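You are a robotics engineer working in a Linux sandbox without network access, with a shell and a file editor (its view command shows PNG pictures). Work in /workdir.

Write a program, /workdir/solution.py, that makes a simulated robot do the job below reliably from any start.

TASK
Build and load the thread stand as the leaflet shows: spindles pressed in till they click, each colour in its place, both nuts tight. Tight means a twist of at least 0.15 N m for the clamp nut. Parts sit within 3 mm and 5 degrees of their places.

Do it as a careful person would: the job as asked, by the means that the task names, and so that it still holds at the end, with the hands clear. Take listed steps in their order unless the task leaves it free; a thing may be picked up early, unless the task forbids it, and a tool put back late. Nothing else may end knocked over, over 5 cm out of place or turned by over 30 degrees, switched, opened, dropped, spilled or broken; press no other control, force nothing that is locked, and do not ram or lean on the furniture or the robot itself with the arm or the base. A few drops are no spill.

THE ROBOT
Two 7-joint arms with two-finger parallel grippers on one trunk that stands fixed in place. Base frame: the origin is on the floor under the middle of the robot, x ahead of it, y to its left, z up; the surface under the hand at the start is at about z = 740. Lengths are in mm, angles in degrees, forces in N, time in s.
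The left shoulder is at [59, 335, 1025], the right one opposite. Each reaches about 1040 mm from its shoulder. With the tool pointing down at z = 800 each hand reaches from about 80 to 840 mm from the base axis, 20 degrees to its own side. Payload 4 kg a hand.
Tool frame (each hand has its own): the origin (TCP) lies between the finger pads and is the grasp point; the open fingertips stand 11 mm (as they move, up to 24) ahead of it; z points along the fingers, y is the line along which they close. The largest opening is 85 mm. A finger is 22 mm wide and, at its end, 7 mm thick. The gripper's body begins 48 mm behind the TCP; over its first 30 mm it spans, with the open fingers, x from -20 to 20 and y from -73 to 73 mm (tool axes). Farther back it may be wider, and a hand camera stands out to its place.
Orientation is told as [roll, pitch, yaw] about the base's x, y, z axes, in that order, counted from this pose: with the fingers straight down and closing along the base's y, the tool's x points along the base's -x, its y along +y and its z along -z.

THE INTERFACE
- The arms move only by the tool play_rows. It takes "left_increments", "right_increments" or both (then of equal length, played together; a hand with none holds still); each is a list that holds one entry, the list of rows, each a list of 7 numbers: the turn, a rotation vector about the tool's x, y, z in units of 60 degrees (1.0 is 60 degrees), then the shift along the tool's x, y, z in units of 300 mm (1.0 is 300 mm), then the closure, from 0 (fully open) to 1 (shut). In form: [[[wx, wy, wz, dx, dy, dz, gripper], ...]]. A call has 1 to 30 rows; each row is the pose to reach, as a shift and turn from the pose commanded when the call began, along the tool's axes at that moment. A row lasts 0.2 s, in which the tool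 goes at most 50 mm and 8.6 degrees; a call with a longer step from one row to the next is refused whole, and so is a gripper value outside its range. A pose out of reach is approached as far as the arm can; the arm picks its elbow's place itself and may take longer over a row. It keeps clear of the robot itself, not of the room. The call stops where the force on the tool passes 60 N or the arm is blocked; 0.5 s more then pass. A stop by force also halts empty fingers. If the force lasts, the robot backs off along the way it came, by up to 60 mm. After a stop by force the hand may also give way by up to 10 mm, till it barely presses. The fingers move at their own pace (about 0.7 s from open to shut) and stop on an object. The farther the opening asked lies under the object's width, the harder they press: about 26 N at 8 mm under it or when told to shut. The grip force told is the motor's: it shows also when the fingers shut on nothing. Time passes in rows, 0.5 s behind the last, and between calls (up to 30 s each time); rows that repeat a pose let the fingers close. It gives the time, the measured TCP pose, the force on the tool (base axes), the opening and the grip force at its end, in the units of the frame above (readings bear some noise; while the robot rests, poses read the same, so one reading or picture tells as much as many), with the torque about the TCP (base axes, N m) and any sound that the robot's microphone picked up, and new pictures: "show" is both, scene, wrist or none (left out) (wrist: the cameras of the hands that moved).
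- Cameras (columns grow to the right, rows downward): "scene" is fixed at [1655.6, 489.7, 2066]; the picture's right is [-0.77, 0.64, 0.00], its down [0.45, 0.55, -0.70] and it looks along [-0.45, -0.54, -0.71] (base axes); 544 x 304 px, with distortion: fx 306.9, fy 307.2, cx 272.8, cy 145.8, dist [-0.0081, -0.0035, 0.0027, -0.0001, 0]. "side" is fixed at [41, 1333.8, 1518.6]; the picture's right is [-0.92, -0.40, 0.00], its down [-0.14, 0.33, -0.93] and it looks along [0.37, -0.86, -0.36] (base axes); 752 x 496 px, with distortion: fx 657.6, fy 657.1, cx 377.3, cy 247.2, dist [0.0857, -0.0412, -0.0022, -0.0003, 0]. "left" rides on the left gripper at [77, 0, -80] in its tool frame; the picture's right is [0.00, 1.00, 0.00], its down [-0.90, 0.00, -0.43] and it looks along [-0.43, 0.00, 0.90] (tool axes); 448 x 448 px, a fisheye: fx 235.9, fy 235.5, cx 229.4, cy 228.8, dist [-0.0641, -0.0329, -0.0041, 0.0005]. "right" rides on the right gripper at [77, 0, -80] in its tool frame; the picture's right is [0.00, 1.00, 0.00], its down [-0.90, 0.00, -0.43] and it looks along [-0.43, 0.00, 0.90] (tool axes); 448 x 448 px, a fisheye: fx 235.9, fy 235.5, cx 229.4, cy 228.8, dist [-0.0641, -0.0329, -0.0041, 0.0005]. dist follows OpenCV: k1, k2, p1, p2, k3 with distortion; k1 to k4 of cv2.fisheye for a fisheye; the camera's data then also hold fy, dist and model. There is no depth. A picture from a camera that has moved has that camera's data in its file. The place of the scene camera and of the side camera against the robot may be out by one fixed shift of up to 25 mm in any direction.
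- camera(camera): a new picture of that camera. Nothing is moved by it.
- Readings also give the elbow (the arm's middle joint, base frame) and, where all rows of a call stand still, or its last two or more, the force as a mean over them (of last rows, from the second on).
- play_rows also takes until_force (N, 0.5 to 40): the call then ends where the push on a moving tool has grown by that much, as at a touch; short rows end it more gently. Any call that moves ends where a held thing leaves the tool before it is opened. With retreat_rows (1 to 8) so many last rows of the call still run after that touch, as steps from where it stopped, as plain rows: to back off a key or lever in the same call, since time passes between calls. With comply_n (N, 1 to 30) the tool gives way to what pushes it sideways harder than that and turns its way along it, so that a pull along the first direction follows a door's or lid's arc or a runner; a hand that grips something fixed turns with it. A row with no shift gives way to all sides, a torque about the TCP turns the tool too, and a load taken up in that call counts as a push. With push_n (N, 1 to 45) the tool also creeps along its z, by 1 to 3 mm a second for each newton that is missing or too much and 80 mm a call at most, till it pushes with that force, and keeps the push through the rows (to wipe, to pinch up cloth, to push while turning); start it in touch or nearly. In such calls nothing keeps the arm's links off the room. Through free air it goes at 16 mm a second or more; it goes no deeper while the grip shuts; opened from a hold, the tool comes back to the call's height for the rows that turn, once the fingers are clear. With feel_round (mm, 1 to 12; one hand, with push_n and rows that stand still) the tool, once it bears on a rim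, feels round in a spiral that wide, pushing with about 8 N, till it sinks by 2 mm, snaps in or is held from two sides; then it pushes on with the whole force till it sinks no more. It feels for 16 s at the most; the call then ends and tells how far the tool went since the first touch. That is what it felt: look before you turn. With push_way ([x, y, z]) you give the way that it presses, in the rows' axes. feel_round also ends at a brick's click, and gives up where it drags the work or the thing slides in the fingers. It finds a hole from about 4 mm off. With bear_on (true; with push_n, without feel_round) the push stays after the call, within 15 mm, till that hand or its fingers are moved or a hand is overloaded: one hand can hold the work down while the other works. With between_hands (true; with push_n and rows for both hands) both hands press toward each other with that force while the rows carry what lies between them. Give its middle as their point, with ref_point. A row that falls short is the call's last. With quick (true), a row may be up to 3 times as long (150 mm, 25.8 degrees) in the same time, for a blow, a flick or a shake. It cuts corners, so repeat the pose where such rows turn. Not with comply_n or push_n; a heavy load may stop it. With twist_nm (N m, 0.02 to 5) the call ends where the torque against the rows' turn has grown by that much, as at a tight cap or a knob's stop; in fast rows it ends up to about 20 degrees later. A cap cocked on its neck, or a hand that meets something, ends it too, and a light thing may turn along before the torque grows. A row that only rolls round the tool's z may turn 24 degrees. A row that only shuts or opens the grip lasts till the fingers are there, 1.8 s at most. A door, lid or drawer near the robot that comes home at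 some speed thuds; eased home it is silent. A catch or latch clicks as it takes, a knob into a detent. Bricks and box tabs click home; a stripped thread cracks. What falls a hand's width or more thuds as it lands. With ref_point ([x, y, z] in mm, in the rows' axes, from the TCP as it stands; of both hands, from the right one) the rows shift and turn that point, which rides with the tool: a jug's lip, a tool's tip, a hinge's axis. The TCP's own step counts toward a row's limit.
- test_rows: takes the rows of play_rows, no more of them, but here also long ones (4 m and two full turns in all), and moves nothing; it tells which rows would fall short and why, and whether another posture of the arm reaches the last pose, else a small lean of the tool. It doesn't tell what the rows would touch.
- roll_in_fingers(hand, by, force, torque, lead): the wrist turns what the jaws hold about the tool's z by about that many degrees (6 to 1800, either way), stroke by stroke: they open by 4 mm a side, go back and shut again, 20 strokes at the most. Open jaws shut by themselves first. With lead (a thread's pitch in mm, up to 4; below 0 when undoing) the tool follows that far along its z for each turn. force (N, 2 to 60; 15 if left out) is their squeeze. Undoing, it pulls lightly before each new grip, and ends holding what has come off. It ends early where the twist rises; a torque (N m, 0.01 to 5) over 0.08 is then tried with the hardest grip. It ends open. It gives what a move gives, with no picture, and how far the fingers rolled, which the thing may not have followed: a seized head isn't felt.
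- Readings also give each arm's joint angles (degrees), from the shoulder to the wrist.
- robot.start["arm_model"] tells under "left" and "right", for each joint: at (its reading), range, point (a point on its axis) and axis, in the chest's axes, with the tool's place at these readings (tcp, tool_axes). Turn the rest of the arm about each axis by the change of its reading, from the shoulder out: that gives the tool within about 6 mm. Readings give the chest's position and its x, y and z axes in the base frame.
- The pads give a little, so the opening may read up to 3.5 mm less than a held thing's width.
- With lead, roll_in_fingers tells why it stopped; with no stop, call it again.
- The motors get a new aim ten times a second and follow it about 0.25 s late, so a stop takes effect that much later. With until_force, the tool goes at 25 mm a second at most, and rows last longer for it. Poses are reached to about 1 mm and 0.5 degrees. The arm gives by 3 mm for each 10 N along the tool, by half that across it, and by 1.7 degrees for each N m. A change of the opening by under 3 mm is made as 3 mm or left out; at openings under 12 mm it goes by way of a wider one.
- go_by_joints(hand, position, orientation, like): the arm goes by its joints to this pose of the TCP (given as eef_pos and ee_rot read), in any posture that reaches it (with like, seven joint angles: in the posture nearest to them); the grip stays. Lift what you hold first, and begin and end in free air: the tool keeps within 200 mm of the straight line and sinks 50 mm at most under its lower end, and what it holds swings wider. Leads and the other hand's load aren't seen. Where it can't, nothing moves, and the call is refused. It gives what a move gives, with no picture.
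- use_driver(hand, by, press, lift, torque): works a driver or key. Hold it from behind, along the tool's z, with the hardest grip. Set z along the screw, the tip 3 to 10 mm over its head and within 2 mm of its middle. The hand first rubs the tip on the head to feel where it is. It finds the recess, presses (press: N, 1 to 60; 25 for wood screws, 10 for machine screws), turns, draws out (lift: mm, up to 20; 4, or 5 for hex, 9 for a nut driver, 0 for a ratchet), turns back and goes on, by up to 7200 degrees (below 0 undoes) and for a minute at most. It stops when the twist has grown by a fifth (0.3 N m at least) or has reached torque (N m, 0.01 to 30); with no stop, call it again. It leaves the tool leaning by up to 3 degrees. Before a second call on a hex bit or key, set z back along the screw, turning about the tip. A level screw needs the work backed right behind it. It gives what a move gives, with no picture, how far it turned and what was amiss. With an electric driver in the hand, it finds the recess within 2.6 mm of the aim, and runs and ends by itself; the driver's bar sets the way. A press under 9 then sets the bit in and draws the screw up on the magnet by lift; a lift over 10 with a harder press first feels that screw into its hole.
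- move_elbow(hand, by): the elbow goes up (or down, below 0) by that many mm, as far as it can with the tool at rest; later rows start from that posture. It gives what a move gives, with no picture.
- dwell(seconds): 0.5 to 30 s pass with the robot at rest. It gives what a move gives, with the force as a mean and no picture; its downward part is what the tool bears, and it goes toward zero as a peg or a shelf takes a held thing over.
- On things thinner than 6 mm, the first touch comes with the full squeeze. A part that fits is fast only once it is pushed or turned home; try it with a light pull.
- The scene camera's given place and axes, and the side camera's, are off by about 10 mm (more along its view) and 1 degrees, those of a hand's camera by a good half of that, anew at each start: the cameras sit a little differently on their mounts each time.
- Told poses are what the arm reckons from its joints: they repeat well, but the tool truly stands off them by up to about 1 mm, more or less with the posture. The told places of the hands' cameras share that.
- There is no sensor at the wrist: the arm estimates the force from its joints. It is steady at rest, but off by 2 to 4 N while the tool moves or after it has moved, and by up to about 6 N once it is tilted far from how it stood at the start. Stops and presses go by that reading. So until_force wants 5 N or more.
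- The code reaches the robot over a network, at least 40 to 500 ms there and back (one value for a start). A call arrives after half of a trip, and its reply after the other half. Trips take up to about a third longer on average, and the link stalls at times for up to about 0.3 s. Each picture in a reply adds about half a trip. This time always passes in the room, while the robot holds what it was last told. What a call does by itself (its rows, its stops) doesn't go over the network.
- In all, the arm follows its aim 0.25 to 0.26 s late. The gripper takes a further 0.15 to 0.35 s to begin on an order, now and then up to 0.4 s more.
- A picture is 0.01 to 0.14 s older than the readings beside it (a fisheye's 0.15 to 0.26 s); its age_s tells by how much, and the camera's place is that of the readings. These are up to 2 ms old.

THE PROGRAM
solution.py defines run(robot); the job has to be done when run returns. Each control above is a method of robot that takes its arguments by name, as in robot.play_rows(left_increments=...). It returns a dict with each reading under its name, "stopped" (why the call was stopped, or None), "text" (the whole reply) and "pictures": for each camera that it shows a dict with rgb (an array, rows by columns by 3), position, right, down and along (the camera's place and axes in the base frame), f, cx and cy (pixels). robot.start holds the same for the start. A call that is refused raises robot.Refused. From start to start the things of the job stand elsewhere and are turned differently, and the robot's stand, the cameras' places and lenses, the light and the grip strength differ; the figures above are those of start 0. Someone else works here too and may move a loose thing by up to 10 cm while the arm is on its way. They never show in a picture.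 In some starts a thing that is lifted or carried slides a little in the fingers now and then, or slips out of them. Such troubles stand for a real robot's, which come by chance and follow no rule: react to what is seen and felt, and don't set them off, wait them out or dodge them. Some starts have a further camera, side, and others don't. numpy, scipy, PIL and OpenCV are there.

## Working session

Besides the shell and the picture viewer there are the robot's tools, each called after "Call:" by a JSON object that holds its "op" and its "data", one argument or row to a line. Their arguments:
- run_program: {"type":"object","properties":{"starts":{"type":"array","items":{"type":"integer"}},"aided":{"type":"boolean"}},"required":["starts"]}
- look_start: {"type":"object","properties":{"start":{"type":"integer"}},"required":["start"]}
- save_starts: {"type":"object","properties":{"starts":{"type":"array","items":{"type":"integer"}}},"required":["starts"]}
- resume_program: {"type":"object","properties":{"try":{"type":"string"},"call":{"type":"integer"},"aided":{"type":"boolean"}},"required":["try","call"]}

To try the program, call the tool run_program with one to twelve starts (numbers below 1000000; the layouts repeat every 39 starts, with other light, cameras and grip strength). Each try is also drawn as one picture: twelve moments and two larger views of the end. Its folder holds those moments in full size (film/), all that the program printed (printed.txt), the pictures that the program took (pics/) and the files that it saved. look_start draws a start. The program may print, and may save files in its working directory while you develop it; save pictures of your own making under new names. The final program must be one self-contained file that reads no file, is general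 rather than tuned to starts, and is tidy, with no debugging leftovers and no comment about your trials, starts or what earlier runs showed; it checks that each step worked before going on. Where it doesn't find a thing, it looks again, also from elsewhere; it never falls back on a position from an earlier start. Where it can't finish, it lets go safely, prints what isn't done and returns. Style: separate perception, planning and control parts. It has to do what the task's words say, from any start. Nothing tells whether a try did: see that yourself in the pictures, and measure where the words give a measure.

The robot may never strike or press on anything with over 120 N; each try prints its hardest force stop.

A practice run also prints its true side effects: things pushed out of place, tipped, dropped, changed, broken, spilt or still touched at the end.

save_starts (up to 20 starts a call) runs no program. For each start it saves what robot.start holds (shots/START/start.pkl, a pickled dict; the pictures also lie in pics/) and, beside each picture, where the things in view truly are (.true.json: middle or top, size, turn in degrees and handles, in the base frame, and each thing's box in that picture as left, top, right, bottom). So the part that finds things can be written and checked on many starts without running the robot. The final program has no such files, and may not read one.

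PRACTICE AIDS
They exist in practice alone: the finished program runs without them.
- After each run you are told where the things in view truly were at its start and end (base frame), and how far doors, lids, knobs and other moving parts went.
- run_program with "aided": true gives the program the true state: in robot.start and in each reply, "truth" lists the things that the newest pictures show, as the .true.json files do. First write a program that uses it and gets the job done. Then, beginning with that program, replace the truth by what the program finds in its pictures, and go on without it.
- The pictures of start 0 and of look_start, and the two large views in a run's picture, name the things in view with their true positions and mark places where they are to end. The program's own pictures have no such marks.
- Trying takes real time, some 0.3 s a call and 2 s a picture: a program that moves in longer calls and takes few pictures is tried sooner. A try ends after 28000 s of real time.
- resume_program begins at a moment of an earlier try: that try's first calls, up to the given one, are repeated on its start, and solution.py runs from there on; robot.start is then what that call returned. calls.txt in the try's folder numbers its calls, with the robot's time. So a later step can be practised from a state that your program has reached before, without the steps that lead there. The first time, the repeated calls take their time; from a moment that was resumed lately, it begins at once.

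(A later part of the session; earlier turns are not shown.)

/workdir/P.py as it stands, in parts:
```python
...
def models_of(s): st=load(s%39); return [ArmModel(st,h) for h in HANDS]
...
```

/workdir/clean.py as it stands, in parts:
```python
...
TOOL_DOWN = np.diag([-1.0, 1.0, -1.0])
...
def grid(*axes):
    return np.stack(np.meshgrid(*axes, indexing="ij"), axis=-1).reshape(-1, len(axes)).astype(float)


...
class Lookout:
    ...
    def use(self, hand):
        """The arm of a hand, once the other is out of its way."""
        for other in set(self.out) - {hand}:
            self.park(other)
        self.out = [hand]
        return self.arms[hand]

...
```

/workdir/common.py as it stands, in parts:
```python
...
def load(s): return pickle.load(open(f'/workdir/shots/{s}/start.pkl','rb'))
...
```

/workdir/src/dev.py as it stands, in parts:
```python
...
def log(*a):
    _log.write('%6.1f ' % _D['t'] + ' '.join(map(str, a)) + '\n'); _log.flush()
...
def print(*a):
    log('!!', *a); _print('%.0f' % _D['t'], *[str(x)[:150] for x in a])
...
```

```bash
cd /workdir && cat src/c_sight.py
```

```text
# ======================================================================================
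# Perception
# ======================================================================================

FAINT, DOUBTFUL, LIKELY, SURE = 0.33, 0.45, 0.62, 0.8
SHAPE_ERROR, VIEW_ERROR = 0.9, 0.6


class View:
    """A picture from a hand's fisheye camera, with the camera's place and what the hand hides."""
    FIELD, SHRINK, ONE = 208, 4, np.float32(8192)

    def __init__(self, picture, hand, tool, gap, mount, bench):
        axes = np.transpose([picture[name] for name in ("right", "down", "along")])
        self.told = pose_of(picture["position"], Rotation.from_matrix(axes).as_matrix())
        self.focus = np.array([picture["f"], picture["fy"]])
        self.centre = np.array([picture["cx"], picture["cy"]])
        self.distortion = np.r_[picture["dist"][::-1], 1.0]
        self.rgb = np.ascontiguousarray(picture["rgb"])
        self.fingers = [solid.moved(tool) for solid in finger_ends(gap) + finger_links(gap) + [PALM]]
        self.hand, self.tool, self.bench = hand, tool, bench
        self.remount(mount)

    def remount(self, mount):
        """Corrects the camera's told place by how it truly sits on the hand."""
        self.pose = nudged(self.told, mount)
        self.eye = self.pose[:3, 3]

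    def project(self, points):
        local = (points - self.eye) @ self.pose[:3, :3]
        radius = np.sqrt(local[..., 0] ** 2 + local[..., 1] ** 2) + 1e-9
        angle = np.minimum(np.arctan2(radius, local[..., 2]), 1.25)
        scale = angle * np.polyval(self.distortion, angle ** 2) / radius
        return local[..., :2] * scale[..., None] * self.focus + self.centre

    @staticmethod
    def sample(image, pixels):
        flat = pixels.reshape(-1, pixels.shape[-2], 2).astype(np.float32)
        return cv2.remap(image, flat, None, cv2.INTER_LINEAR).reshape(pixels.shape[:-1] + image.shape[2:])

    def colours(self, pixels):
        return self.sample(self.image, pixels) / self.ONE

    def is_usable(self, pixels):
        return self.sample(self.usable, pixels) > 230

    def shows(self, point):
        return norm(point - self.eye) < 480 and self.is_usable(self.project(point[None]))[0]

    @cached_property
    def usable(self):
        """255 where a pixel is within the lens's circle and not on the hand."""
        rows, columns = self.rgb.shape[:2]
        pixels = (grid(np.arange(rows // self.SHRINK), np.arange(columns // self.SHRINK))[:, ::-1] + 0.5) * self.SHRINK
        offsets, angles = (pixels - self.centre) / self.focus, np.linspace(0, 1.25, 60)
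        angle = np.interp(norm(offsets), angles * np.polyval(self.distortion, angles ** 2), angles)
        rays = np.c_[unit(offsets) * np.sin(angle)[:, None], np.cos(angle)] @ self.pose[:3, :3].T
        free = (norm(pixels - self.centre) < self.FIELD) & ~hidden(self.fingers, self.eye, self.eye + 300 * rays, 2.5)
        return cv2.resize(np.uint8(255 * free).reshape(rows // self.SHRINK, -1), (columns, rows))

    @cached_property
    def image(self):
        """The picture with the grey of the mat as ONE."""
        image = cv2.GaussianBlur(self.rgb.astype(np.float32), (0, 0), 0.7)
        pixels = self.project(self.bench)
        colours = self.sample(image, pixels)[self.is_usable(pixels)]
        greys = colours[(np.ptp(colours, axis=1) < 0.22 * colours.max(1)) & (colours.max(1) > 70)]
        return np.uint16(self.ONE * image / (np.median(greys, axis=0) if len(greys) > 15 else 135))

    @cached_property
    def likeness(self):
        """For each pixel, how well it agrees with each of the looks, and then whether it is usable, up to 255."""
        image = self.image / self.ONE
        value, shares = image.max(2), (image + 0.02) / (image + 0.02).sum(2, keepdims=True)
        tinted = norm(shares - np.float32(1 / 3))
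        looks = [ramp(norm(shares - np.float32(tint)), 0.11, 0.055) * ramp(value, 0.3, 0.5) for tint in TINTS.values()]
        dark = ramp(np.log(value + 0.02), -0.1, -1.1) * ramp(tinted, 0.14, 0.08)
        pale = ramp(value, 0.8, 1.5) * ramp(tinted, 0.08, 0.05)
        return np.uint8(np.dstack([*looks, dark, pale, np.ones_like(value)]) * self.usable[..., None])

    @cached_property
    def edges(self):
        """For each pixel the strength of its edge, times the cosine and the sine of twice its direction."""
        strength, way = edges_in(self.image.transpose(1, 0, 2) / self.ONE, 0.012, 0.05)
        doubled = ndimage.gaussian_filter(strength * way ** 2, 1.2).T * (self.usable > 230)
        return np.int16(self.ONE * np.dstack([doubled.real, doubled.imag]))

    def agreement(self, points, along):
        """How well each point lies on an edge that runs along a direction, from -1 to 1."""
        pixels = self.project(points)
        x, y = np.moveaxis(unit(self.project(points + along) - pixels), -1, 0)
        edges = self.sample(self.edges, pixels) / self.ONE
        return edges[..., 0] * (y ** 2 - x ** 2) - edges[..., 1] * 2 * x * y


def edges_in(image, faint, clear):
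    """The strength of the edge at each pixel, and the way in which it gets brighter as a complex number."""
    image = cv2.GaussianBlur(np.log(image + 0.1), (0, 0), 0.6)
    slopes = np.gradient(image, axis=0) + 1j * np.gradient(image, axis=1)
    steepest = np.take_along_axis(slopes, np.abs(slopes).argmax(2)[..., None], 2)[..., 0]
    return ramp(np.abs(steepest), faint, clear), steepest / (np.abs(steepest) + 1e-9)


def outline(kind, eye, spacing):
    """Points on a kind's contour and on its openings as seen from an eye in its own frame.

    Returns the points, the way outward at each, and which of them lie on an opening.
    """
    lens = inverse(axis_pose(eye, kind.middle - eye))

    def flat(points):
        local = apply(lens, points)
        return local[:, :2] / local[:, 2:]

    def facing(flats):
        return [solid for solid in flats if dot(unit(eye - solid.pose[:3, 3]), solid.pose[:3, 2]) > 0.35]

    loops = [solid.vertices() for solid in kind.solids + facing(kind.faces) + facing(kind.openings)]
    loops = [loop[cv2.convexHull(flat(loop).astype(np.float32), returnPoints=False)[:, 0]] for loop in loops]
    parts, walls = [], []
    for index, loop in enumerate(loops):
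        sides = np.roll(loop, -1, axis=0) - loop
        ends = np.cumsum(norm(sides))
        walls.append(unit(cross(sides, loop - eye)))
        marks = spread(0, ends[-1], min(spacing, ends[-1] / (12 if index < len(kind.solids) else 20)))[1:] - 0.5
        side = np.searchsorted(ends, marks)
        points = loop[side] + sides[side] - unit(sides[side]) * (ends[side] - marks)[:, None]
        parts.append((points, walls[-1][side], np.full(len(side), index)))
    points, outward, indices = (np.concatenate(values) for values in zip(*parts))
    beside = points + 0.8 * outward - eye
    shown = np.all([(beside @ wall.T).max(1) > 0 for wall in walls[:len(kind.solids)]], axis=0)
    shown |= indices >= len(kind.solids)
    return points[shown], outward[shown], indices[shown] >= len(kind.solids + facing(kind.faces))


@lru_cache(maxsize=None)
def round_outline(kind, slant):
    """The outline of a round kind, seen at a slant to its axis from the side of its x."""
    return outline(kind, kind.middle + 300 * direction(0, slant), 5.0)


def outline_in(view, thing):
    """The outline of a thing as a view has it, in the robot's frame."""
    spacing = max(norm(view.eye - thing.middle) / 110, thing.kind.size / 45)
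    points, outward, is_opening = outline(thing.kind, apply(inverse(thing.pose), view.eye), spacing)
    return apply(thing.pose, points), outward @ thing.pose[:3, :3].T, is_opening


def edge_misses(view, thing, reach, blockers):
    """How far the picture's edges lie from a thing's outline, looking within reach.

    This is counted in pixels or, from close by, in steps of the size to which the shapes are known.
    Returns the outline's points, how each moves in the picture, the misses and the edges' strengths.
    """
    points, outward, is_opening = outline_in(view, thing)
    pixels = view.project(points)
    normals = unit(view.project(points + outward) - pixels)
    grain = np.maximum(SHAPE_ERROR * view.focus[0] / norm(points - view.eye), 1)[:, None]
    slopes = np.stack([dot(view.project(points + axis) - pixels, normals) for axis in np.eye(3)], axis=1) / grain
    offsets = np.arange(-reach - 1.0, reach + 1.1, 0.5)
    colours = view.colours(pixels[:, None] + offsets[:, None] * (grain * normals)[:, None])
    changes = colours[:, 2:] - colours[:, :-2]
    dark_inside = is_opening | (thing.kind.look == "dark")
    rise = np.where(dark_inside[:, None], changes.mean(2), norm(changes) / np.sqrt(3))
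    peaks = (rise[:, 1:-1] >= rise[:, :-2]) & (rise[:, 1:-1] > rise[:, 2:])
    nearness = np.exp(-0.7 * (offsets[2:-2] / reach) ** 2)
    best = np.argmax(peaks * np.tanh(rise[:, 1:-1] / (0.05 * reach)) * nearness, axis=1)
    before, top, after = (rise[np.arange(len(best)), best + k] for k in range(3))
    misses = offsets[2:-2][best] + 0.25 * (before - after) / np.minimum(before - 2 * top + after, -1e-6)
    strengths = ramp(top, 0.012, 0.05) * peaks[np.arange(len(best)), best]
    seen = view.is_usable(pixels + 2 * normals) & ~hidden(blockers, view.eye, points + outward, grow=-1.0)
    return points[seen], slopes[seen], np.where(strengths > 0, misses, reach)[seen], strengths[seen]


def fitted(thing, views, slack, blockers=(), frame=None, reaches=(6, 4, 3, 2, 2)):
    """The thing moved so that its outline lies on the edges in the views.

    slack tells how far it may be expected to shift and to turn, along the axes of the frame. The outline
    may also swell a little, and each view but the first may have the thing a little elsewhere.
    """
    frame = pose_of(thing.middle) if frame is None else frame
    stiffness = np.diag(1 / np.r_[slack, 0.5, 0.01, 0.01, 0.01, [VIEW_ERROR] * 3 * (len(views) - 1)] ** 2)
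    change, start, kind = np.zeros(len(stiffness)), inverse(frame) @ thing.pose, thing.kind
    in_front = [near_line(blockers, view.eye, thing.middle, kind.size / 2) for view in views]
    for reach in reaches:
        found = [edge_misses(view, Thing(kind, shifted(nudged(frame, change) @ start, offset)), reach, solids)
                 for view, offset, solids in zip(views, change[7:].reshape(-1, 3), in_front)]
        points, slopes, misses, strengths = (np.concatenate(values) for values in zip(*found))
        slopes, arms = slopes @ frame[:3, :3], apply(inverse(frame), points) - change[:3]
        by_view = block_diag(*(values[1] for values in found))
        rows = np.c_[slopes, np.radians(cross(arms, slopes)), np.ones(len(points)), by_view]
        misses, step = misses - change[6], np.zeros(len(change))
        for _ in range(4):
            weights = strengths / (1 + ((misses - rows @ step) / (0.3 * reach)) ** 2) ** 2
            weighted = rows.T * weights / 2
            step = np.linalg.solve(weighted @ rows + stiffness, weighted @ misses - stiffness @ change)
        change += step
    borne = strengths * ramp(np.abs(misses - rows @ step), 1.3, 0.5)
    return Thing(kind, nudged(frame, change) @ start, borne.sum() / max(len(borne), 25 * len(views[:3])), views)


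def level_shifts(reach):
    return grid(spread(-reach, reach, 2.5), spread(-reach, reach, 2.5), (0,))


def best_shift(thing, views, shifts):
    """The thing at whichever of the shifts lays its outline best on the edges in the views."""
    scores = np.zeros(len(shifts))
    for view in views:
        points, outward, _ = outline_in(view, thing)
        scores += view.agreement(points + shifts[:, None], cross(outward, unit(points - view.eye))).mean(1) / len(views)
    return Thing(thing.kind, shifted(thing.pose, shifts[scores.argmax()]), scores.max(), views)


def resting(kind, tilt, azimuth, level=0.0):
    """The pose in which a kind rests on a level with its middle over the origin."""
    pose = turn(UP, azimuth) @ turn(Y, tilt)
    lowest = apply(pose, kind.vertices)[:, 2].min() if tilt else 0.0
    return shifted(pose, (level - lowest) * UP - apply(pose, kind.middle) * (1, 1, 0))


def edge_field(view, lens, size, scale):
    """The view's edges on a square that faces it, as complex numbers along the way it gets brighter."""
    side = (np.arange(size) - size // 2) * scale
    pixels = view.project(apply(lens, grid(side, side, (0,))).reshape(size, size, 3))
    strength, way = edges_in(view.colours(pixels), 0.015, 0.07)
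    return strength * view.is_usable(pixels), way


def guesses(kind, views, places, levels, count=4):
    """The few stances, at any of the places and levels, whose outlines lie best on the views' edges."""
    size, scale = 128, 1.4
    spin = np.clip(700 / kind.size, 10, 22)
    stances = [resting(kind, tilt, azimuth) for tilt in kind.tilts + kind.propped
               for azimuth in (spread(0, 180 if tilt == 90 else 360, spin)[1:] if tilt % 180 else [0])]
    shifts = np.vstack([places + level * UP for level in np.unique(2 * np.round(levels / 2))])
    centre, scores = shifts.mean(0), np.zeros((len(stances), len(shifts)))
    for view in views:
        lens = axis_pose(centre + 15 * UP, view.eye - centre)
        strength, way = edge_field(view, lens, size, scale)
        signed, unsigned = (np.complex64(ndimage.gaussian_filter(strength * way ** k, 0.8)).ravel() for k in (1, 2))
        offsets = np.round((shifts - centre) @ lens[:3, :2] / scale).astype(int) @ (size, 1)
        for stance, score in zip(stances, scores):
            sight = lens[:3, 2] @ stance[:3, :3]
            pose = shifted(stance, centre) @ turn(UP, angle_about(UP, X, sight))
            points, outward, is_opening = round_outline(kind, 3 * round(angle_between(sight, UP) / 3))
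            cells = np.round(apply(inverse(lens) @ pose, points)[:, :2] / scale).astype(int) + size // 2
            cells = cells @ (size, 1) + offsets[:, None]
            normals = (outward @ pose[:3, :3].T @ lens[:3, :2] @ (1, -1j)).astype(np.complex64)
            share = 0.6 * (is_opening | (kind.look == "dark")).astype(np.float32)
            agreement = (dot(share * normals, signed.take(cells, mode="clip"))
                         + dot((1 - share) * normals ** 2, unsigned.take(cells, mode="clip")))
            score += agreement.real / len(points) / len(views)
    chosen = []
    for index in np.argsort(-scores.max(1)):
        thing = Thing(kind, shifted(stances[index], shifts[scores[index].argmax()]), scores[index].max())
        if len(chosen) < count and all(angle_between(thing.pose[:3, 2], other.pose[:3, 2]) > 15 for other in chosen):
            chosen.append(thing)
    return [thing for thing in chosen if thing.support > max(0.22, 0.7 * chosen[0].support)]


def settled(thing, views, others):
    """A loose thing fitted to the views. One that is near a stance of rest is set on what lies under it."""
    kind, level = thing.kind, (8, 8, 0.1, 0.05, 0.05, 8)
    if kind.is_long and thing.tilt < 0.01:
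        return fitted(thing, views, level, others)
< truncated lines 269-272 >
..., 0], 180) @ thing.pose
    tilt = min(kind.tilts, key=lambda tilt: abs(tilt - thing.tilt))
    pose = turn_about(thing.middle, unit(cross(thing.pose[:3, 2], UP)), thing.tilt - tilt) @ thing.pose
    feet = apply(pose, kind.vertices if tilt or kind.is_long else np.zeros((1, 3)))
    feet = feet[feet[:, 2] < feet[:, 2].min() + 1]
    ground = height_under(near_line(others, thing.middle, thing.middle + UP, kind.size), feet + 14 * UP)
    rise = np.clip(ground.max() - feet[:, 2].min(), -14, 14)
    if abs(thing.tilt - tilt) > 12 or ground.max() > ground.min() + 1:
        return thing
    at_rest = fitted(Thing(kind, shifted(pose, rise * UP)), views, level, others)
    return at_rest if kind.reversible and not tilt or at_rest.support > thing.support - 0.12 else thing


def sunk_in(solids, points, depth):
    """The share of the points that lie so deep within one of the solids."""
    near = near_line(solids, points.mean(0), points.mean(0) + UP, norm(np.ptp(points, axis=0)) / 2 - depth + 3)
    return np.mean(np.any([solid.entry(points, UP, grow=-depth) < 0 for solid in near], axis=0))


def thread_look(cone_like, views):
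    """The look of what the views show where a cone has its thread. It goes by hue, as bright light pales colours."""
    skin, looks = cone_like.kind.skin, [look for look in THREADS if look in TINTS]
    points = apply(cone_like.pose, skin[(np.abs(skin[:, 2] - 34) < 26) & (norm(skin[:, :2]) > 15)])
    colours = [view.colours(view.project(points))[view.is_usable(view.project(points))] for view in views]
    colours = np.vstack([*colours, np.ones(3)]) + 0.02
    tinges, tints = colours / colours.sum(1, keepdims=True) - 1 / 3, np.array([TINTS[look] for look in looks]) - 1 / 3
    along, across = tinges @ unit(tints).T, norm(cross(tinges[:, None], unit(tints)))
    scores = np.percentile((along - across) / norm(tints), 75, axis=0)
    return looks[scores.argmax()] if scores.max() > 0.31 else "pale"


def is_plausible(thing, views, others):
    """Whether the thing has the colour of its kind, and neither floats nor is sunk into something else."""
    skin = apply(thing.pose, thing.kind.skin)
    unplugged = skin[thing.kind.skin[:, 2] >= thing.kind.plugged]
    is_double = thing.kind.is_long and sunk_in(others, thing.middle[None], 1.0)
    if is_double or not sunk_in(others, skin, -6.0) or sunk_in(others, unplugged, 2.5) > 0.08:
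        return False
    if thing.kind in CONES:
        return thread_look(thing, views) == thing.kind.look
    shares = np.mean([view.sample(view.likeness, view.project(skin)).mean(0) for view in views], axis=0) / 255
    return all(share < 0.15 for look, share in zip(LOOKS, shares) if look in THREADS)


def is_printed(thing):
    """Whether what looks like a thing is a flat pattern on the mat, which all its views have alike."""
    side = thing.kind.size * spread(-0.4, 0.4, 0.03)
    points = thing.middle * (1, 1, 0) + grid(side, side, (MAT_TOP,))
    patches = [view.colours(view.project(points)).mean(1) for view in thing.views]
    return thing.support < SURE and np.corrcoef(patches).min() > 0.82


def is_plain(thing):
    """Whether a thing is surely seen and rests as its kind mostly does."""
    usual = (0,) if thing.kind.reversible else thing.kind.tilts
    return thing.support > SURE and min(abs(thing.tilt - tilt) for tilt in usual) < 1 and not thing.kind.is_long


def likeliest(things, views, others):
    """Of several guesses at a thing, the one that fits the views best, or None."""
    fits = [settled(thing, views, others) for thing in things]
    fits = [thing for thing in fits if thing.support > DOUBTFUL and is_plausible(thing, views, others)]
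    return max(fits, key=lambda thing: thing.support + 0.08 * (thing.tilt < 1), default=None)


def surest(things, count=None):
    return sorted(things, key=lambda thing: -thing.support)[:count]


def nearest_views(views, point, count):
    return sorted((view for view in views if view.shows(point)), key=lambda view: norm(view.eye - point))[:count]


class Search:
    """Looks for things within an area by laying the views over each other at various heights."""

    def __init__(self, views, centre, half, step=2.5):
        self.views, self.step = views, step
        shape = np.ceil(2 * np.asarray(half) / step).astype(int) + 1
        self.cells = grid(*map(np.arange, shape), (0,)).reshape(*shape, 3) * step + np.r_[centre[:2] - half, 0]
        self.open = np.ones(shape, bool)
        self._layers = {}

    def layer(self, look, level):
        """A likeness on a level plane, as a mean over the views that gives near ones more weight."""
        level = 2 * self.step * round(level / (2 * self.step))
        if level not in self._layers:
            points, total = self.cells + level * UP, 0
            for view in self.views:
                weights = np.minimum(300 ** 2 / dot(points - view.eye, points - view.eye), 2).astype(np.float32) ** 2
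                total = total + view.sample(view.likeness, view.project(points)) * weights[..., None]
            self._layers[level] = total[..., :-1] / (total[..., -1:] + 12)
        return np.ascontiguousarray(self._layers[level][..., LOOKS.index(look)])

    def rule_out(self, solids):
        """Nothing else is looked for under or over these solids."""
        for solid in solids:
            near = norm(self.cells[..., :2] - solid.pose[:2, 3]) < norm(solid.half) + 6
            self.open[near] &= np.isinf(solid.entry(self.cells[near] + 2000 * UP, -UP, grow=4.0))

    def footprint(self, kind, level):
        """An upright thing on a level, where its footprint stands out best, fitted to the views."""
        half, options = int(kind.size / 2 / self.step) + 6, []
        for azimuth in spread(0, 360 / kind.twins, 150 * self.step / kind.size)[1:]:
            stance, inside = turn(UP, azimuth), np.zeros((2 * half + 1,) * 2, np.uint8)
            for solid in kind.solids:
                corners = apply(stance, solid.vertices())[:, 1::-1] / self.step + half
                cv2.fillConvexPoly(inside, cv2.convexHull(np.round(16 * corners).astype(np.int32)), 1, shift=4)
            rim = inside - cv2.erode(inside, np.ones((7, 7)))
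            around = cv2.dilate(inside, np.ones((7, 7))) - inside
            score = cv2.filter2D(self.layer(kind.look, level), -1, rim / rim.sum() - around / around.sum(),
                                 borderType=cv2.BORDER_CONSTANT)
            options.append((score.max(), shifted(stance, self.cells.reshape(-1, 3)[score.argmax()] + level * UP)))
        thing = Thing(kind, max(options, key=lambda option: option[0])[1])
        return fitted(thing, self.views, (8, 8, 0.5, 0.05, 0.05, 3), reaches=(8, 6, 4, 3, 2, 2))

    def peaks(self, score, count):
        """Up to so many open cells at which a score peaks, the highest first."""
        is_peak = (score == ndimage.maximum_filter(score, 9)) & (score > 0.05) & self.open
        return self.cells[is_peak][np.argsort(-score[is_peak])[:count]]

    def blobs(self, kind, count, ground):
        """The places where a small patch with the kind's look stands out most."""
        def patches(look, height, width):
            layer = self.layer(look, MAT_TOP + height)
            if raised.any():
                layer = np.where(raised, self.layer(look, BASE_TOP + height), layer)
            disc = cv2.getStructuringElement(cv2.MORPH_ELLIPSE, (2 * int(0.9 * width / self.step) + 1,) * 2)
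            return cv2.GaussianBlur(cv2.morphologyEx(layer, cv2.MORPH_TOPHAT, disc), (0, 0), width / 5 / self.step)

        raised = self.open & (ground > BASE_TOP - 3)
        width, height = np.ptp(kind.vertices, axis=0)[[0, 2]]
        score = patches(kind.look, min(width, height) / 2, width)
        for hole in kind.openings[:1]:
            score += 0.7 * patches("dark", height, 2 * hole.half[0])
        return self.peaks(score, count)

    def round_things(self, kind, count, others, ground, hints):
        """Up to so many things of a kind that lie in any way on the ground, at blobs or hints, the surest first."""
        found, was_open = [], self.open.copy()
        for blob in [*self.blobs(kind, count + int(800 / kind.size), ground), *hints]:
            views = nearest_views(self.views, blob + MAT_TOP * UP, 4)
            near = self.open & (norm(self.cells - blob) < 0.3 * kind.size)
            if len(views) < 2 or near.sum() < 9:
                continue
            thing = likeliest(guesses(kind, views, self.cells[near], ground[near]), views, others)
            if thing and not is_printed(thing):
                found.append(thing)
                self.rule_out(thing.solids if thing.support > LIKELY else [])
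            if sum(thing.support > SURE for thing in found) == count:
                break
        self.open = was_open
        return surest(found, count)

    def straight_edges(self, view, others):
        """The long straight edges in a view that the other views place off all that is known.

        Each is given by how well those views agree on it, and by its two ends in space.
        """
        low, high = self.cells[0, 0] + MAT_TOP * UP, self.cells[-1, -1]
        x, y = (np.arange(low[axis], high[axis]) for axis in (0, 1))
        red = view.colours(view.project(grid(x, y, (MAT_TOP,)).reshape(len(x), len(y), 3)))[..., 0]
        lines = cv2.createLineSegmentDetector().detect(np.uint8(np.clip(150 + 90 * np.log(red + 0.1), 0, 255)))[0]
        heights = spread(TABLE, min(POST_TOP, view.eye[2] - 60), 3.5)
        shares = (view.eye[2] - grid(heights, heights)[..., None]) / (view.eye[2] - MAT_TOP)
        for line in [] if lines is None else lines.reshape(-1, 2, 2):
            on_mat = low + np.c_[line[:, ::-1], (0, 0)]
            if norm(line[1] - line[0]) < 30 or view not in nearest_views(self.views, on_mat.mean(0), 3):
                continue
            ends = view.eye + shares * (on_mat - view.eye)
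            points, along = np.linspace(ends[:, 0], ends[:, 1], 10, axis=1), unit(ends[:, 1:] - ends[:, :1])
            scores = np.mean([other.agreement(points, along).mean(1)
                              for other in nearest_views(self.views, on_mat.mean(0), 6)], axis=0)
            if sunk_in(others, points[scores.argmax()], -4.0) < 0.5:
                yield scores.max(), *ends[scores.argmax()]

    def lying(self, kind, others):
        """Guesses at a long thing that lies or leans along one of the straight edges."""
        edges = [edge for view in self.views for edge in self.straight_edges(view, others)]
        stance = resting(kind, kind.tilts[-1], 0)
        thickness = apply(stance, kind.vertices)[:, 2].max()
        for _, start, end in sorted(edges, key=lambda edge: -edge[0] * norm(edge[2] - edge[1]) ** 0.3)[:14]:
            leeway = max(kind.size - norm(end - start), 0) / 2 + 12
            shifts = grid(spread(-leeway, leeway, 3), spread(-12, 12, 2), (-thickness, -thickness / 2))
            views = nearest_views(self.views, (start + end) / 2, 4)
            for way in (end - start, start - end):
                frame = axis_pose((start + end) / 2, way) @ turn(Y, -90)
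                yield best_shift(Thing(kind, frame @ stance), views, shifts @ frame[:3, :3].T)

    def standing(self, kind):
        """Guesses at a long thing that stands on the mat, where the views agree most on upright edges."""
        scores = sum(ndimage.maximum_filter(np.mean([view.agreement(self.cells + (MAT_TOP + height) * UP, UP)
                                                     for height in spread(10, kind.size - 30, 20)], axis=0), 7)
                     for view in self.views)
        for spot in self.peaks(cv2.GaussianBlur(scores, (0, 0), 2), 3) + MAT_TOP * UP:
            views = nearest_views(self.views, spot, 4)
            for azimuth in range(0, 90, 18) if views else ():
                yield best_shift(Thing(kind, shifted(turn(UP, azimuth), spot)), views, level_shifts(10))

    def long_things(self, kind, stored, others):
        """A list with the likeliest long thing of a kind, if there is one: in a store, or in any other way."""
        options = [Thing(kind, pose, 1.0, nearest_views(self.views, pose[:3, 3], 4)) for pose in stored]
        options += surest(self.lying(kind, others), 8) + surest(self.standing(kind) if kind is POST else (), 4)
        fits = [likeliest([thing], thing.views, others) for thing in options if thing.views and thing.support > 0.15]
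        return surest(filter(None, fits), 1)


def hold_in(view, kind, hold):
    """The tool's pose in the frame of the thing that it holds, or None if that does not show about where it was."""
    expected = Thing(kind, view.tool @ inverse(hold))
    seen = fitted(expected, [view], (2, 0.6, 2, 0.5, 2.5, 0.5), frame=view.tool @ pose_of(12 * UP))
    return inverse(seen.pose) @ view.tool if seen.support > DOUBTFUL else None


def dark_spot(view, point, radius, reach):
    """Where the dark spot of this radius that lies nearest to a point on a level face shows, or None."""
    side = spread(-reach - 2 * radius, reach + 2 * radius, 0.3)
    points = point + grid(side, side, (0,)).reshape(len(side), len(side), 3)
    pixels = view.project(points)
    green = view.colours(pixels)[..., 1]
    ground = np.median(green)
    labels, count = ndimage.label((green < 0.55 * ground) | ~view.is_usable(pixels))
    spots = []
    for label in set(range(1, count + 1)) - set(np.r_[labels[[0, -1]].ravel(), labels[:, [0, -1]].ravel()]):
        blob = labels == label
        if 0.5 < blob.sum() * 0.3 ** 2 / (np.pi * radius ** 2) < 1.6:
            weights = ramp(green, 0.75 * ground, 0.45 * ground) * ndimage.binary_dilation(blob, iterations=6)
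            spots.append(np.tensordot(weights, points, 2) / weights.sum())
    return view.project(min(spots, key=lambda spot: norm(spot - point))) if spots else None


def calibrate(views, base):
    """From one hand's views of the base's holes: the base's pose, and how the camera sits on the hand.

    Returns None if the holes do not show or do not agree.
    """
    spots = HOLES - 1.1 * UP
    slack = np.array([8, 8, 8, 1, 1, 1, 100, 100, 0.8, 30])

    def unpack(values):
        for view in views:
            view.remount(values[:6])
        return nudged(base, np.r_[values[6:9], 0, 0, values[9]]), values[:6]

    def misses(values):
        pose, _ = unpack(values)
        offsets = [view.project(apply(pose, spot)) - pixel for view, spot, pixel in seen]
        return np.concatenate([*offsets, 0.4 * values / slack])

    values = np.zeros(len(slack))
    for reach in (22, 8, 4):
        pose, _ = unpack(values)
        seen = [(view, spot, dark_spot(view, apply(pose, spot), 4.0, reach)) for view in views for spot in spots]
        seen = [sighting for sighting in seen if sighting[2] is not None]
        values = least_squares(misses, values, loss="soft_l1", f_scale=0.5, x_scale=slack).x
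    return unpack(values) if len(seen) >= 18 and np.median(np.abs(misses(values))) < 0.5 else None
```

```bash
cd /workdir && ls runs | tail -14; cat lg.sh; grep -n '!!' runs/017_start94/log.txt | head -12 | cut -c1-260; cat src/dev.py
```

```text
016_start68
016_start72
016_start73
016_start75
017_start100
017_start103
017_start104
017_start115
017_start48
017_start72
017_start79
017_start90
017_start92
017_start94
#!/bin/bash
# lg.sh start from to [width] [run]: the log between two times, shortened
d=$(ls -d /workdir/runs/${5:-*}_start$1 | tail -1)
awk -v a=$2 -v b=$3 '$1>=a && $1<=b' $d/log.txt | sed "s/; the commanded.*//; s/stopped in row/row/; s/(right hand)//; s/(left hand)//; s/the force on the tool changed by as much as was asked/TOUCH/; s/{'until_force'/{uf/; s/ real [0-9]*//; s/\.0\b//g; s/the [a-z]* tool went since the first touch/went/; s/'//g; s/  */ /g; s/> play //; s/hardest press of base, trunk or arm so far/hp/; s/it sank and bears again, or is held from two sides/SANK/" | cut -c1-${4:-170}
252: 518.5 !! Setback with the red cone: the right hand did not get there: out of reach
255: 521.0 !! Setback with the red cone: the right hand did not get there: out of reach
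258: 522.4 !! Setback with the red cone: the right hand did not get there: out of reach
261: 523.9 !! Setback with the red cone: the right hand did not get there: out of reach
264: 525.4 !! Setback with the red cone: the right hand did not get there: out of reach
267: 526.8 !! Setback with the red cone: the right hand did not get there: out of reach
270: 528.2 !! Setback with the red cone: the right hand did not get there: out of reach
273: 529.6 !! Setback with the red cone: the right hand did not get there: out of reach
276: 531.0 !! Setback with the red cone: the right hand did not get there: out of reach
279: 532.3 !! Setback with the red cone: the right hand did not get there: out of reach
282: 533.7 !! Setback with the red cone: the right hand did not get there: out of reach
285: 535.2 !! Setback with the red cone: the right hand did not get there: out of reach


# ---- development hooks (not part of the final program)
import pickle as _pickle, time as _time, traceback as _tb
_log = open('log.txt', 'w'); _D = dict(views=[], events=[], truth=None, t=0.0, t0=_time.time())
def _f(a, n=1): return str(np.round(np.asarray(a, float), n).tolist()).replace(' ', '')
def log(*a):
    _log.write('%6.1f ' % _D['t'] + ' '.join(map(str, a)) + '\n'); _log.flush()
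_print = print
def print(*a):
    log('!!', *a); _print('%.0f' % _D['t'], *[str(x)[:150] for x in a])
_NAMES = {'spindle': 'cone spindle', 'bobbin': 'spare bobbin', 'nut': 'clamp nut', 'guide bar': 'thread guide bar', 'post': 'square post'}
def _true(thing, truth=None):
    n = _NAMES.get(thing.kind.name, thing.kind.name.replace('cone', 'mini cone'))
    T = [t for t in (truth or _D['truth'] or []) if t['name'] == n]
    if not T: return 'no truth'
    t = min(T, key=lambda t: norm(thing.middle - t['centre']))
    return 'true-seen %s tilt %s/%.0f' % (_f(np.array(t['centre']) - thing.middle), t['tilt'], thing.tilt)
def _save():
    _pickle.dump(dict(views=_D['views'], events=_D['events']), open('dev.pkl', 'wb'))
def _things(ts): return [(t.kind.name, t.pose.copy(), float(t.support)) for t in ts]
def _event(name, scene, **kw):
    _D['events'].append(dict(name=name, t=_D['t'], truth=_D['truth'], base=scene.base, bases=dict(scene.bases), mounts=dict(scene.mounts), loose=_things(scene.loose), built=_things(scene.built), **kw))
def _wrap(cls, name):
    def deco(f):
        old = getattr(cls, name); setattr(cls, name, lambda self, *a, **k: f(old, self, *a, **k))
    return deco
class _Robot:
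    def __init__(s, r): s.r = r; s.start = r.start; s.Refused = r.Refused
    def __getattr__(s, name):
        def call(**kw):
            o = getattr(s.r, name)(**kw)
            if o.get('truth'): _D['truth'] = o['truth']
            if 'time' in o: _D['t'] = o['time']
            if name != 'camera':
                h = kw.get('hand') or ('left' if 'left_increments' in kw else 'right')
                rows = kw.get(h + '_increments', [[]])[0]; opt = {k: v for k, v in kw.items() if 'increments' not in k and k not in ('push_way', 'position', 'orientation', 'like', 'hand')}
                extra = [l[:160] for l in o['text'].split('\n') if l and not l.startswith(('left_', 'right_', 'time', 'chest')) and 'joints allow' not in l]
                log('    >', name[:4], h[0], len(rows), opt or '', _f(o[h + '_eef_pos']), _f(o[h + '_ee_rot'], 0), 'F', _f(o[h + '_wrist_force'], 0), 'gap', o[h + '_finger_gap'], extra or '')
            return o
        return call
@_wrap(Scene, 'view')
def _(old, self, picture, hand, tool, gap):
    v = old(self, picture, hand, tool, gap); v.n = len(_D['views'])
    p = {k: picture[k] for k in ('position', 'right', 'down', 'along', 'f', 'fy', 'cx', 'cy', 'dist')}
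    p['png'] = cv2.imencode('.png', np.ascontiguousarray(picture['rgb']))[1]
    _D['views'].append(dict(pic=p, hand=hand, tool=tool, gap=gap, t=_D['t'], truth=_D['truth'])); return v
@_wrap(Scene, 'find_base')
def _(old, self, views):
    r = old(self, views); log('base', r and _f(self.base[:3, 3])); return r
@_wrap(Scene, 'calibrate')
def _(old, self, hand, views):
    r = old(self, hand, views); log('calibrate', hand, r and (_f(self.bases[hand][:3, 3]), _f(angle_about(UP, X, self.bases[hand][:3, 0]), 2), _f(self.mounts[hand]))); return r
@_wrap(Scene, 'follow_base')
def _(old, self, views):
    b = self.base; old(self, views); log('follow base', _f((self.base - b)[:3, 3]))
@_wrap(Scene, 'find_parts')
def _(old, self, views, kinds, centre, half, shunned=()):
    _event('search', self, views=[v.n for v in views], kinds=[k.name for k in kinds], centre=centre, half=half, least=0)
    lack = [k.name for k in kinds if self.lacking(k)]
    t = _time.time(); r = old(self, views, kinds, centre, half, shunned); log('search', lack if len(lack) < 5 else len(lack), _f(centre, 0), _f(half, 0), 'views', views[0].n if views else '', len(views), '%.0fs' % (_time.time() - t))
    T = sum((_D['views'][v.n]['truth'] or [] for v in views), [])
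    for th in r: log('  found', th.kind.name, _f(th.middle, 0), '%.2f' % th.support, 'tilt %.0f' % th.tilt, _true(th, T))
    _save(); return r
@_wrap(Scene, 'recheck')
def _(old, self, thing, view):
    _event('recheck', self, index=self.loose.index(thing), views=[view.n], earlier=[v.n for v in thing.views]); m = thing.middle
    r = old(self, thing, view); log('recheck', r, thing.kind.name, 'view', view.n, '%.2f' % thing.support, 'moved', _f(thing.middle - m), _true(thing)); return r
@_wrap(Scene, 'shows_in_place')
def _(old, self, thing, views):
    _event('in_place', self, index=self.built.index(thing) if thing in self.built else None, views=[v.n for v in views])
    r = old(self, thing, views); log('in place', r, 'view', views[0].n, _true(thing)); _save(); return r
_hold_in = hold_in
def hold_in(view, kind, hold):
    _event('hold', _D['scene'], views=[view.n], kind=kind.name, hold=hold)
    r = _hold_in(view, kind, hold); a, b = (Thing(kind, view.tool @ inverse(h)) for h in (hold, hold if r is None else r))
    log('hold view', view.n, 'NONE' if r is None else 'change', _f(b.middle - a.middle), '%.1f' % angle_between(a.pose[:3, 2], b.pose[:3, 2]), _true(b)); return r
def _tell(what, m, t):
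    tilt = lambda p: '%.0f' % angle_between((p.pose @ m.hold)[:3, 2], -UP)
    log('PLAN', what, m.thing.kind.name, m.hand, 'direct' if m.rest is None else 'detour to %s tilt %.0f' % (_f(m.end.pose[:3, 3], 0), angle_between(m.end.pose[:3, 2], UP)), 'cost %.1f' % m.cost, 'from', _f(m.thing.middle, 0), 'tilt %.0f' % m.thing.tilt, 'tool', tilt(m.start), tilt(m.end), 'hold', _f(m.hold[:3, 3]), 'w', m.grip.width, m.start.opening, m.end.opening, '%.1fs' % (_time.time() - t), 'real %.0f' % (_time.time() - _D['t0']))
@_wrap(Job, 'plan')
def _(old, self, step):
    _D['scene'] = self.scene; _event('plan', self.scene, step=step.name, busy=self.lookout.out[0]); t = _time.time(); m = old(self, step)
    _tell(step.name + ':', m, t); return m
@_wrap(Tactics, 'way_to_drop_off')
def _(old, self, move):
    t = _time.time(); m = old(self, move); _tell('DROP OFF', m, t); return m
@_wrap(Job, 'height')
def _(old, self, move):
    r = old(self, move); log('height %.1f' % r); return r
_run = run
def run(robot):
    try: _run(_Robot(robot))
    except Exception: log(_tb.format_exc()); _print(_tb.format_exc()[-600:])
    log('END real %.0f' % (_time.time() - _D['t0'])); _save()
import ctypes as _ct
try: _ct.CDLL('libc.so.6').mallopt(-3, 1500000)
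except Exception: pass
```

```bash
cd /workdir && sed -n 265,275p src/c_sight.py; cat P.py | head -80; cat t48.py; cat mk.sh
```

```text
    """A loose thing fitted to the views. One that is near a stance of rest is set on what lies under it."""
    kind, level = thing.kind, (8, 8, 0.1, 0.05, 0.05, 8)
    if kind.is_long and thing.tilt < 0.01:
        return fitted(thing, views, level, others)
    if thing.tilt > 1 or not kind.reversible:
        thing = fitted(thing, views, (8, 8, 6) + (2 if kind.is_long else 15,) * 3, others)
    if kind.reversible and thing.tilt > 90:
        thing.pose = turn_about(thing.middle, thing.pose[:3, 0], 180) @ thing.pose
    tilt = min(kind.tilts, key=lambda tilt: abs(tilt - thing.tilt))
    pose = turn_about(thing.middle, unit(cross(thing.pose[:3, 2], UP)), thing.tilt - tilt) @ thing.pose
    feet = apply(pose, kind.vertices if tilt or kind.is_long else np.zeros((1, 3)))
# offline access to the program's parts
import sys,time
from common import *
exec(''.join(open('/workdir/src/'+f).read() for f in ('a_geometry.py','b_hand.py','b_kit.py','c_sight.py','c_scene.py','d_motion.py','d_grasp.py')))
np.set_printoptions(precision=2,suppress=True,linewidth=200)
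def views_of(s):
    d=data(s); bench=d['C']+grid(np.arange(-200,121,20),np.arange(-400,401,20),(-18,))
    V=[]
    for sh in d['shots']:
        v=View(sh['pic'],sh['hand'],sh['tool'],sh['gap'],np.zeros(6),bench); v.tag=sh['tag']; v.side=sh['hand']; V.append(v)
    return d,V
def draw(view,things,centre=None,r=40,size=240,txt=None):
    c=view.project(things[0].middle if centre is None else centre); k=size/(2*r)
    M=np.array([[k,0,size/2-k*c[0]],[0,k,size/2-k*c[1]]]); im=cv2.warpAffine(view.rgb,M,(size,size),flags=cv2.INTER_CUBIC)
    for t in things:
        p,_,_=outline(t.kind,apply(inverse(t.pose),view.eye),3.0)
        for u in (view.project(apply(t.pose,p))-c)*k+size/2: cv2.circle(im,(int(round(u[0])),int(round(u[1]))),1,(0,255,0),-1)
    return label(im,txt) if txt is not None else im
def calibrated(s):
    d,V=views_of(s); f=f'/workdir/tmp/cal{s}.pkl'
    try: M=pickle.load(open(f,'rb'))
    except OSError:
        M={h:calibrate([v for v in V if v.side==h],pose_of(d['C'])) for h in HANDS}; pickle.dump(M,open(f,'wb'))
    for v in V: v.remount(M[v.side][1])
    return d,V,M
KINDS={k.name:k for k in [*CONES,SPINDLE,NUT,BOBBIN,POST,BAR,BASE]}
def dev(path):
    if isinstance(path,int): path=sorted(glob.glob(f'/workdir/runs/*_start{path}'))[-1]
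    D=pickle.load(open(path+'/dev.pkl','rb')); D['path']=path; return D
def scene_of(e):
    sc=Scene(); sc.base,sc.bases,sc.mounts=e['base'],e['bases'],e['mounts']; mk=lambda L:[Thing(KINDS[a],p,s) for a,p,s in L]
    sc.loose=mk(e['loose']); sc.built=mk(e['built']); return sc
def view_of(D,n,sc):
    v=D['views'][n]; p=dict(v['pic']); p['rgb']=cv2.imdecode(p['png'],1); w=sc.view(p,v['hand'],v['tool'],v['gap']); w.n=n; w.truth=v['truth']; return w
def models_of(s): st=load(s%39); return [ArmModel(st,h) for h in HANDS]
NAMES={'spindle':'cone spindle','bobbin':'spare bobbin','nut':'clamp nut','guide bar':'thread guide bar','post':'square post'}
def true_of(thing,truth):
    n=NAMES.get(thing.kind.name,thing.kind.name.replace('cone','mini cone')); T=[t for t in truth or [] if t['name']==n]
    return min(T,key=lambda t:norm(thing.middle-t['centre'])) if T else None
def err(thing,truth):
    t=true_of(thing,truth)
    return 'no truth' if t is None else '%s tilt %s/%.0f'%((np.array(t['centre'])-thing.middle).round(1).tolist(),t['tilt'],thing.tilt)
from P import *
import P
D=dev(sys.argv[1]); s=int(sys.argv[2]); e=[e for e in D['events'] if e['name']=='plan' and e['t']>=float(sys.argv[3])][0]; del D['views']
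sc=scene_of(e); st=[q for q in STEPS if q.name==e['step']][0]; M=models_of(s); T=Tactics(sc,M); th=sc.candidates(st.kind)
print(e['t'],st.name,[(t.middle.round(1),t.pose[:3,2]) for t in th], sc.base[:3,3]); pickle.dump((e,s),open('tmp/plan.pkl','wb'))
print([(t.kind.name,t.middle.round()) for t in sc.loose if norm(t.middle-th[0].middle)<200])
_f=Planner._first_of
def f(legs,costs=0.,rests=None,limit=np.inf):
    print('  legs',[(l.grip.span,[float(r.least.min().round(1)) for r in l.ends],float(l.totals().min().round(1))) for l in legs],'end',None if rests is None else angle_between(legs[0].ends[1].stances[0,0,:3,2],UP).round(),end=' ')
    r=_f(legs,costs,rests,limit); print('->',r and round(r.cost,1)); return r
Planner._first_of=staticmethod(f)
m=T.next_move(th,sc.base@st.place,e['busy']); print(m and (m.hand,m.cost,m.end.pose[:3,3]))
#!/bin/bash
# mk.sh seeds... : runs the mock on two processors and sums up
cd /workdir; export OMP_NUM_THREADS=1
echo "$@" | tr ' ' '\n' | xargs -P2 -I{} sh -c 'timeout 900 python3 mock.py {} ${TROUBLE:-0} | tail -1 | tr "\n" " "; echo detours $(grep -c detour tmp/m{}/log.txt); grep -E "!!|MOCK|Error" tmp/m{}/log.txt | cut -c8-90 | sed "s/Setback with//; s/hits.*/hits/" | uniq -c | head -${N:-6}'
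```

```bash
cd /workdir && sed -n 240,262p runs/017_start94/log.txt | cut -c1-420; grep -h "meet the robot" runs/*/log.txt | cut -c1-120 | awk '{print $4,$5,$6,$7,$8}' | sort | uniq -c | sort -rn | head -20; grep -l "meet the robot" runs/*/log.txt
```

```text
 496.3     > play l 4  [394.7,-199.4,860.7] [0.0,0.0,80.0] F [1.0,0.0,-1.0] gap 34.7 
 497.9     > play l 1  [394.6,-199.5,860.1] [0.0,-0.0,80.0] F [0.0,1.0,-0.0] gap 85.1 
 497.9 in place True view 67 true-seen [0.9,0.5,0.5] tilt 0/0
 497.9 PLAN the red cone: red cone right direct cost 0.9 from [277.0,202.0,786.0] tilt 0 tool 0 0 hold [-0.0,0.0,45.2] w 38.5 52.5 52.5 0.5s real 1232
 503.7     > play l 21  [332.1,480.6,1099.5] [-0.0,0.0,90.0] F [0.0,-0.0,-0.0] gap 85.1 
 510.0     > play r 26  [278.9,201.5,865.7] [0.0,-0.0,120.0] F [0.0,1.0,0.0] gap 85.1 
 510.0 recheck True red cone view 68 0.70 moved [0.4,0.2,-0.0] true-seen [0.2,0.2,-0.1] tilt 0/0
 511.9     > play r 1  [279.0,201.4,865.8] [0.0,-0.0,120.0] F [0.0,1.0,0.0] gap 52.0 
 512.9     > play r 2  [278.7,201.4,832.9] [-0.0,0.0,120.0] F [-1.0,1.0,0.0] gap 52.0 
 515.3     > play r 9 {'until_force': 10.0} [278.5,201.9,797.3] [-0.0,0.0,120.0] F [-1.0,1.0,0.0] gap 52.0 
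 517.3     > play r 1  [277.9,201.9,797.9] [0.0,0.0,120.0] F [-0.0,2.0,-1.0] gap 40.0 
 518.5     > play r 30  [278.2,202.1,836.9] [0.0,0.0,120.0] F [-0.0,0.0,-1.0] gap 40.0 ["right hand out of reach, approached as far as the arm can: row 2 (row 2: the arm would meet the robot's body; short by 12.0 mm and 3.0 degrees)"]
 518.5 !! Setback with the red cone: the right hand did not get there: out of reach
 518.5 PLAN DROP OFF red cone right detour to [439.0,112.0,753.0] tilt 0 cost 0.7 from [278.0,202.0,786.0] tilt 0 tool 0 0 hold [0.1,0.0,45.8] w 38.5 52.5 52.5 0.5s real 1282
 521.0     > play r 30  [267.1,212.2,867.8] [-3.0,0.0,123.0] F [-1.0,-1.0,-1.0] gap 40.0 ["right hand out of reach, approached as far as the arm can: row 3 (row 3: the arm would meet the robot's body; short by 18.0 mm and 3.0 degrees)"]
 521.0 !! Setback with the red cone: the right hand did not get there: out of reach
 521.0 PLAN DROP OFF red cone right detour to [439.0,112.0,753.0] tilt 0 cost 0.7 from [278.0,202.0,786.0] tilt 0 tool 0 0 hold [0.1,0.0,45.8] w 38.5 52.5 52.5 0.4s real 1291
 522.4     > play r 30  [266.5,212.8,869.6] [-3.0,0.0,124.0] F [-2.0,-1.0,-1.0] gap 40.0 ["right hand out of reach, approached as far as the arm can: row 1 (row 1: the arm would meet the robot's body; short by 24.0 mm and 3.0 degrees)"]
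 522.4 !! Setback with the red cone: the right hand did not get there: out of reach
 522.4 PLAN DROP OFF red cone right detour to [439.0,112.0,753.0] tilt 0 cost 0.7 from [278.0,202.0,786.0] tilt 0 tool 0 0 hold [0.1,0.0,45.8] w 38.5 52.5 52.5 0.4s real 1299
 523.9     > play r 30  [266.7,212.7,869.9] [-3.0,0.0,124.0] F [-2.0,-1.0,-1.0] gap 40.0 ["right hand out of reach, approached as far as the arm can: row 1 (row 1: the arm would meet the robot's body; short by 26.0 mm and 3.0 degrees)"]
 523.9 !! Setback with the red cone: the right hand did not get there: out of reach
 523.9 PLAN DROP OFF red cone right detour to [439.0,112.0,753.0] tilt 0 cost 0.7 from [278.0,202.0,786.0] tilt 0 tool 0 0 hold [0.1,0.0,45.8] w 38.5 52.5 52.5 0.4s real 1305
      8 r 30 [266.7,212.7,869.9] [-3.0,0.0,124.0] F
      6 r 30 [266.7,212.7,870.0] [-3.0,0.0,124.0] F
      1 r 30 [278.2,202.1,836.9] [0.0,0.0,120.0] F
      1 r 30 [267.1,212.2,867.8] [-3.0,0.0,123.0] F
      1 r 30 [266.5,212.8,869.6] [-3.0,0.0,124.0] F
runs/017_start94/log.txt
```

```bash
cd /workdir && ls runs/017_start94 runs/017_start94/film | head -40; python3 - <<'E'
import pickle,numpy as np
from common import *
st=load(16)
for h in ('left','right'):
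    t=st['arm_model'][h]
    print(h,np.round(t['point']).tolist(),t['range'],t['tcp'])
E
```

```text
runs/017_start94:
calls.txt
dev.pkl
film
film.png
log.txt
pics
printed.txt
solution.py

runs/017_start94/film:
00_0s.png
01_27s.png
02_47s.png
03_89s.png
04_119s.png
05_146s.png
06_192s.png
07_229s.png
08_288s.png
09_365s.png
10_436s.png
11_542s.png
left [[60.0, 330.0, -128.0], [61.0, 335.0, 0.0], [181.0, 322.0, 172.0], [298.0, 298.0, 346.0], [454.0, 166.0, 306.0], [535.0, 101.0, 284.0], [534.0, 101.0, 117.0]] [[-175.0, 175.0], [-126.0, 126.0], [-175.0, 175.0], [2.0, 145.0], [-175.0, 175.0], [-117.0, 117.0], [-175.0, 175.0]] [534.0, 100.7, -25.1]
right [[60.0, -330.0, -128.0], [62.0, -335.0, 0.0], [189.0, -281.0, 159.0], [316.0, -217.0, 315.0], [485.0, -337.0, 297.0], [570.0, -400.0, 290.0], [570.0, -400.0, 122.0]] [[-175.0, 175.0], [-126.0, 126.0], [-175.0, 175.0], [2.0, 145.0], [-175.0, 175.0], [-117.0, 117.0], [-175.0, 175.0]] [570.5, -400.3, -19.8]
```

```bash
cd /workdir && cat > t53.py <<'E'
from P import *
import re
M=models_of(16); print(M[0].hand,M[0].upper,M[0].fore)
rows=[]
for f in sorted(glob.glob('runs/0*_start*/log.txt')):
    for l in open(f):
        m=re.search(r'> (play|go_b|roll) ([lr]) .*?\[([-\d.]+),([-\d.]+),([-\d.]+)\] \[([-\d.]+),([-\d.]+),([-\d.]+)\] F',l)
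        if not m: continue
        s=1 if m[2]=='l' else -1; p=np.array([float(m[i]) for i in (3,4,5)]); R=Rotation.from_euler('xyz',[float(m[i]) for i in (6,7,8)],degrees=True).as_matrix()@TOOL_DOWN
        w=p-M[0].hand*R[:,2]; rows.append((w[0],s*w[1],w[2],p[0],s*p[1],'body' in l,f[5:18],l[:7]))
A=np.array([r[:6] for r in rows],float); print(len(A))
import matplotlib; matplotlib.use('Agg'); import matplotlib.pyplot as plt
fig,ax=plt.subplots(1,2,figsize=(11,5))
for a,(i,j) in zip(ax,((0,1),(3,4))):
    a.scatter(A[:,i],A[:,j],s=4,c=A[:,2]); b=A[:,5]>0; a.scatter(A[b,i],A[b,j],c='r'); a.grid()
plt.savefig('v/a.png',dpi=80)
E
OMP_NUM_THREADS=1 timeout 200 python3 t53.py
```

```text
309.5005977378059 420.7435551265534 314.3995629932893
17002Traceback (most recent call last):
  File "/workdir/t53.py", line 12, in <module>
    import matplotlib; matplotlib.use('Agg'); import matplotlib.pyplot as plt
    ^^^^^^^^^^^^^^^^^
ModuleNotFoundError: No module named 'matplotlib'
```

```bash
cd /workdir && sed -i '/^import matplotlib/,$d' t53.py && cat >> t53.py <<'E'
for i,j,n in ((0,1,'wrist'),(3,4,'tcp')):
    print(n)
    for x in range(100,560,30):
        b=(A[:,i]>=x)&(A[:,i]<x+30)&(A[:,5]==0)
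        if b.any(): print(x,b.sum(),np.unique(np.round(np.sort(A[b,j])/10)*10)[:6])
E
OMP_NUM_THREADS=1 timeout 200 python3 t53.py
```

```text
309.5005977378059 420.7435551265534 314.3995629932893
17002
wrist
130 14 [-190. -180. -170.  -50.  -40.   10.]
160 47 [-270. -240. -230. -180. -160.  -80.]
190 124 [-260. -250. -240. -230. -220. -210.]
220 104 [-250. -240. -230. -220. -200. -190.]
250 177 [-260. -250. -240. -230. -220. -210.]
280 297 [-270. -260. -250. -240. -230. -220.]
310 1282 [-270. -260. -250. -240. -230. -210.]
340 828 [-280. -260. -250. -240. -220. -210.]
370 982 [-270. -260. -240. -230. -210. -200.]
400 1101 [-240. -230. -220. -210. -200. -190.]
430 1242 [-250. -240. -230. -220. -210. -200.]
460 1159 [-230. -220. -200. -190. -180. -170.]
490 1686 [-190. -180. -170. -160. -150. -140.]
520 1329 [-150. -140. -130. -120. -110. -100.]
550 1676 [-180. -130. -120. -110. -100.  -90.]
tcp
160 1 [190.]
190 1 [240.]
220 14 [-180.  -80.  -50.   10.   30.   40.]
250 47 [-260. -200. -190.   10.   20.   40.]
280 165 [-260. -240. -220. -180. -150. -140.]
310 1117 [-240. -220. -210. -180. -160. -150.]
340 788 [-260. -200. -180. -170. -150. -120.]
370 926 [-270. -240. -220. -200. -180. -170.]
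400 932 [-250. -240. -230. -220. -210. -180.]
430 1265 [-260. -250. -240. -230. -220. -210.]
460 1590 [-270. -250. -240. -230. -210. -200.]
490 1612 [-230. -220. -200. -190. -180. -160.]
520 1461 [-270. -260. -240. -230. -220. -210.]
550 1757 [-270. -240. -210. -190. -180. -160.]
```

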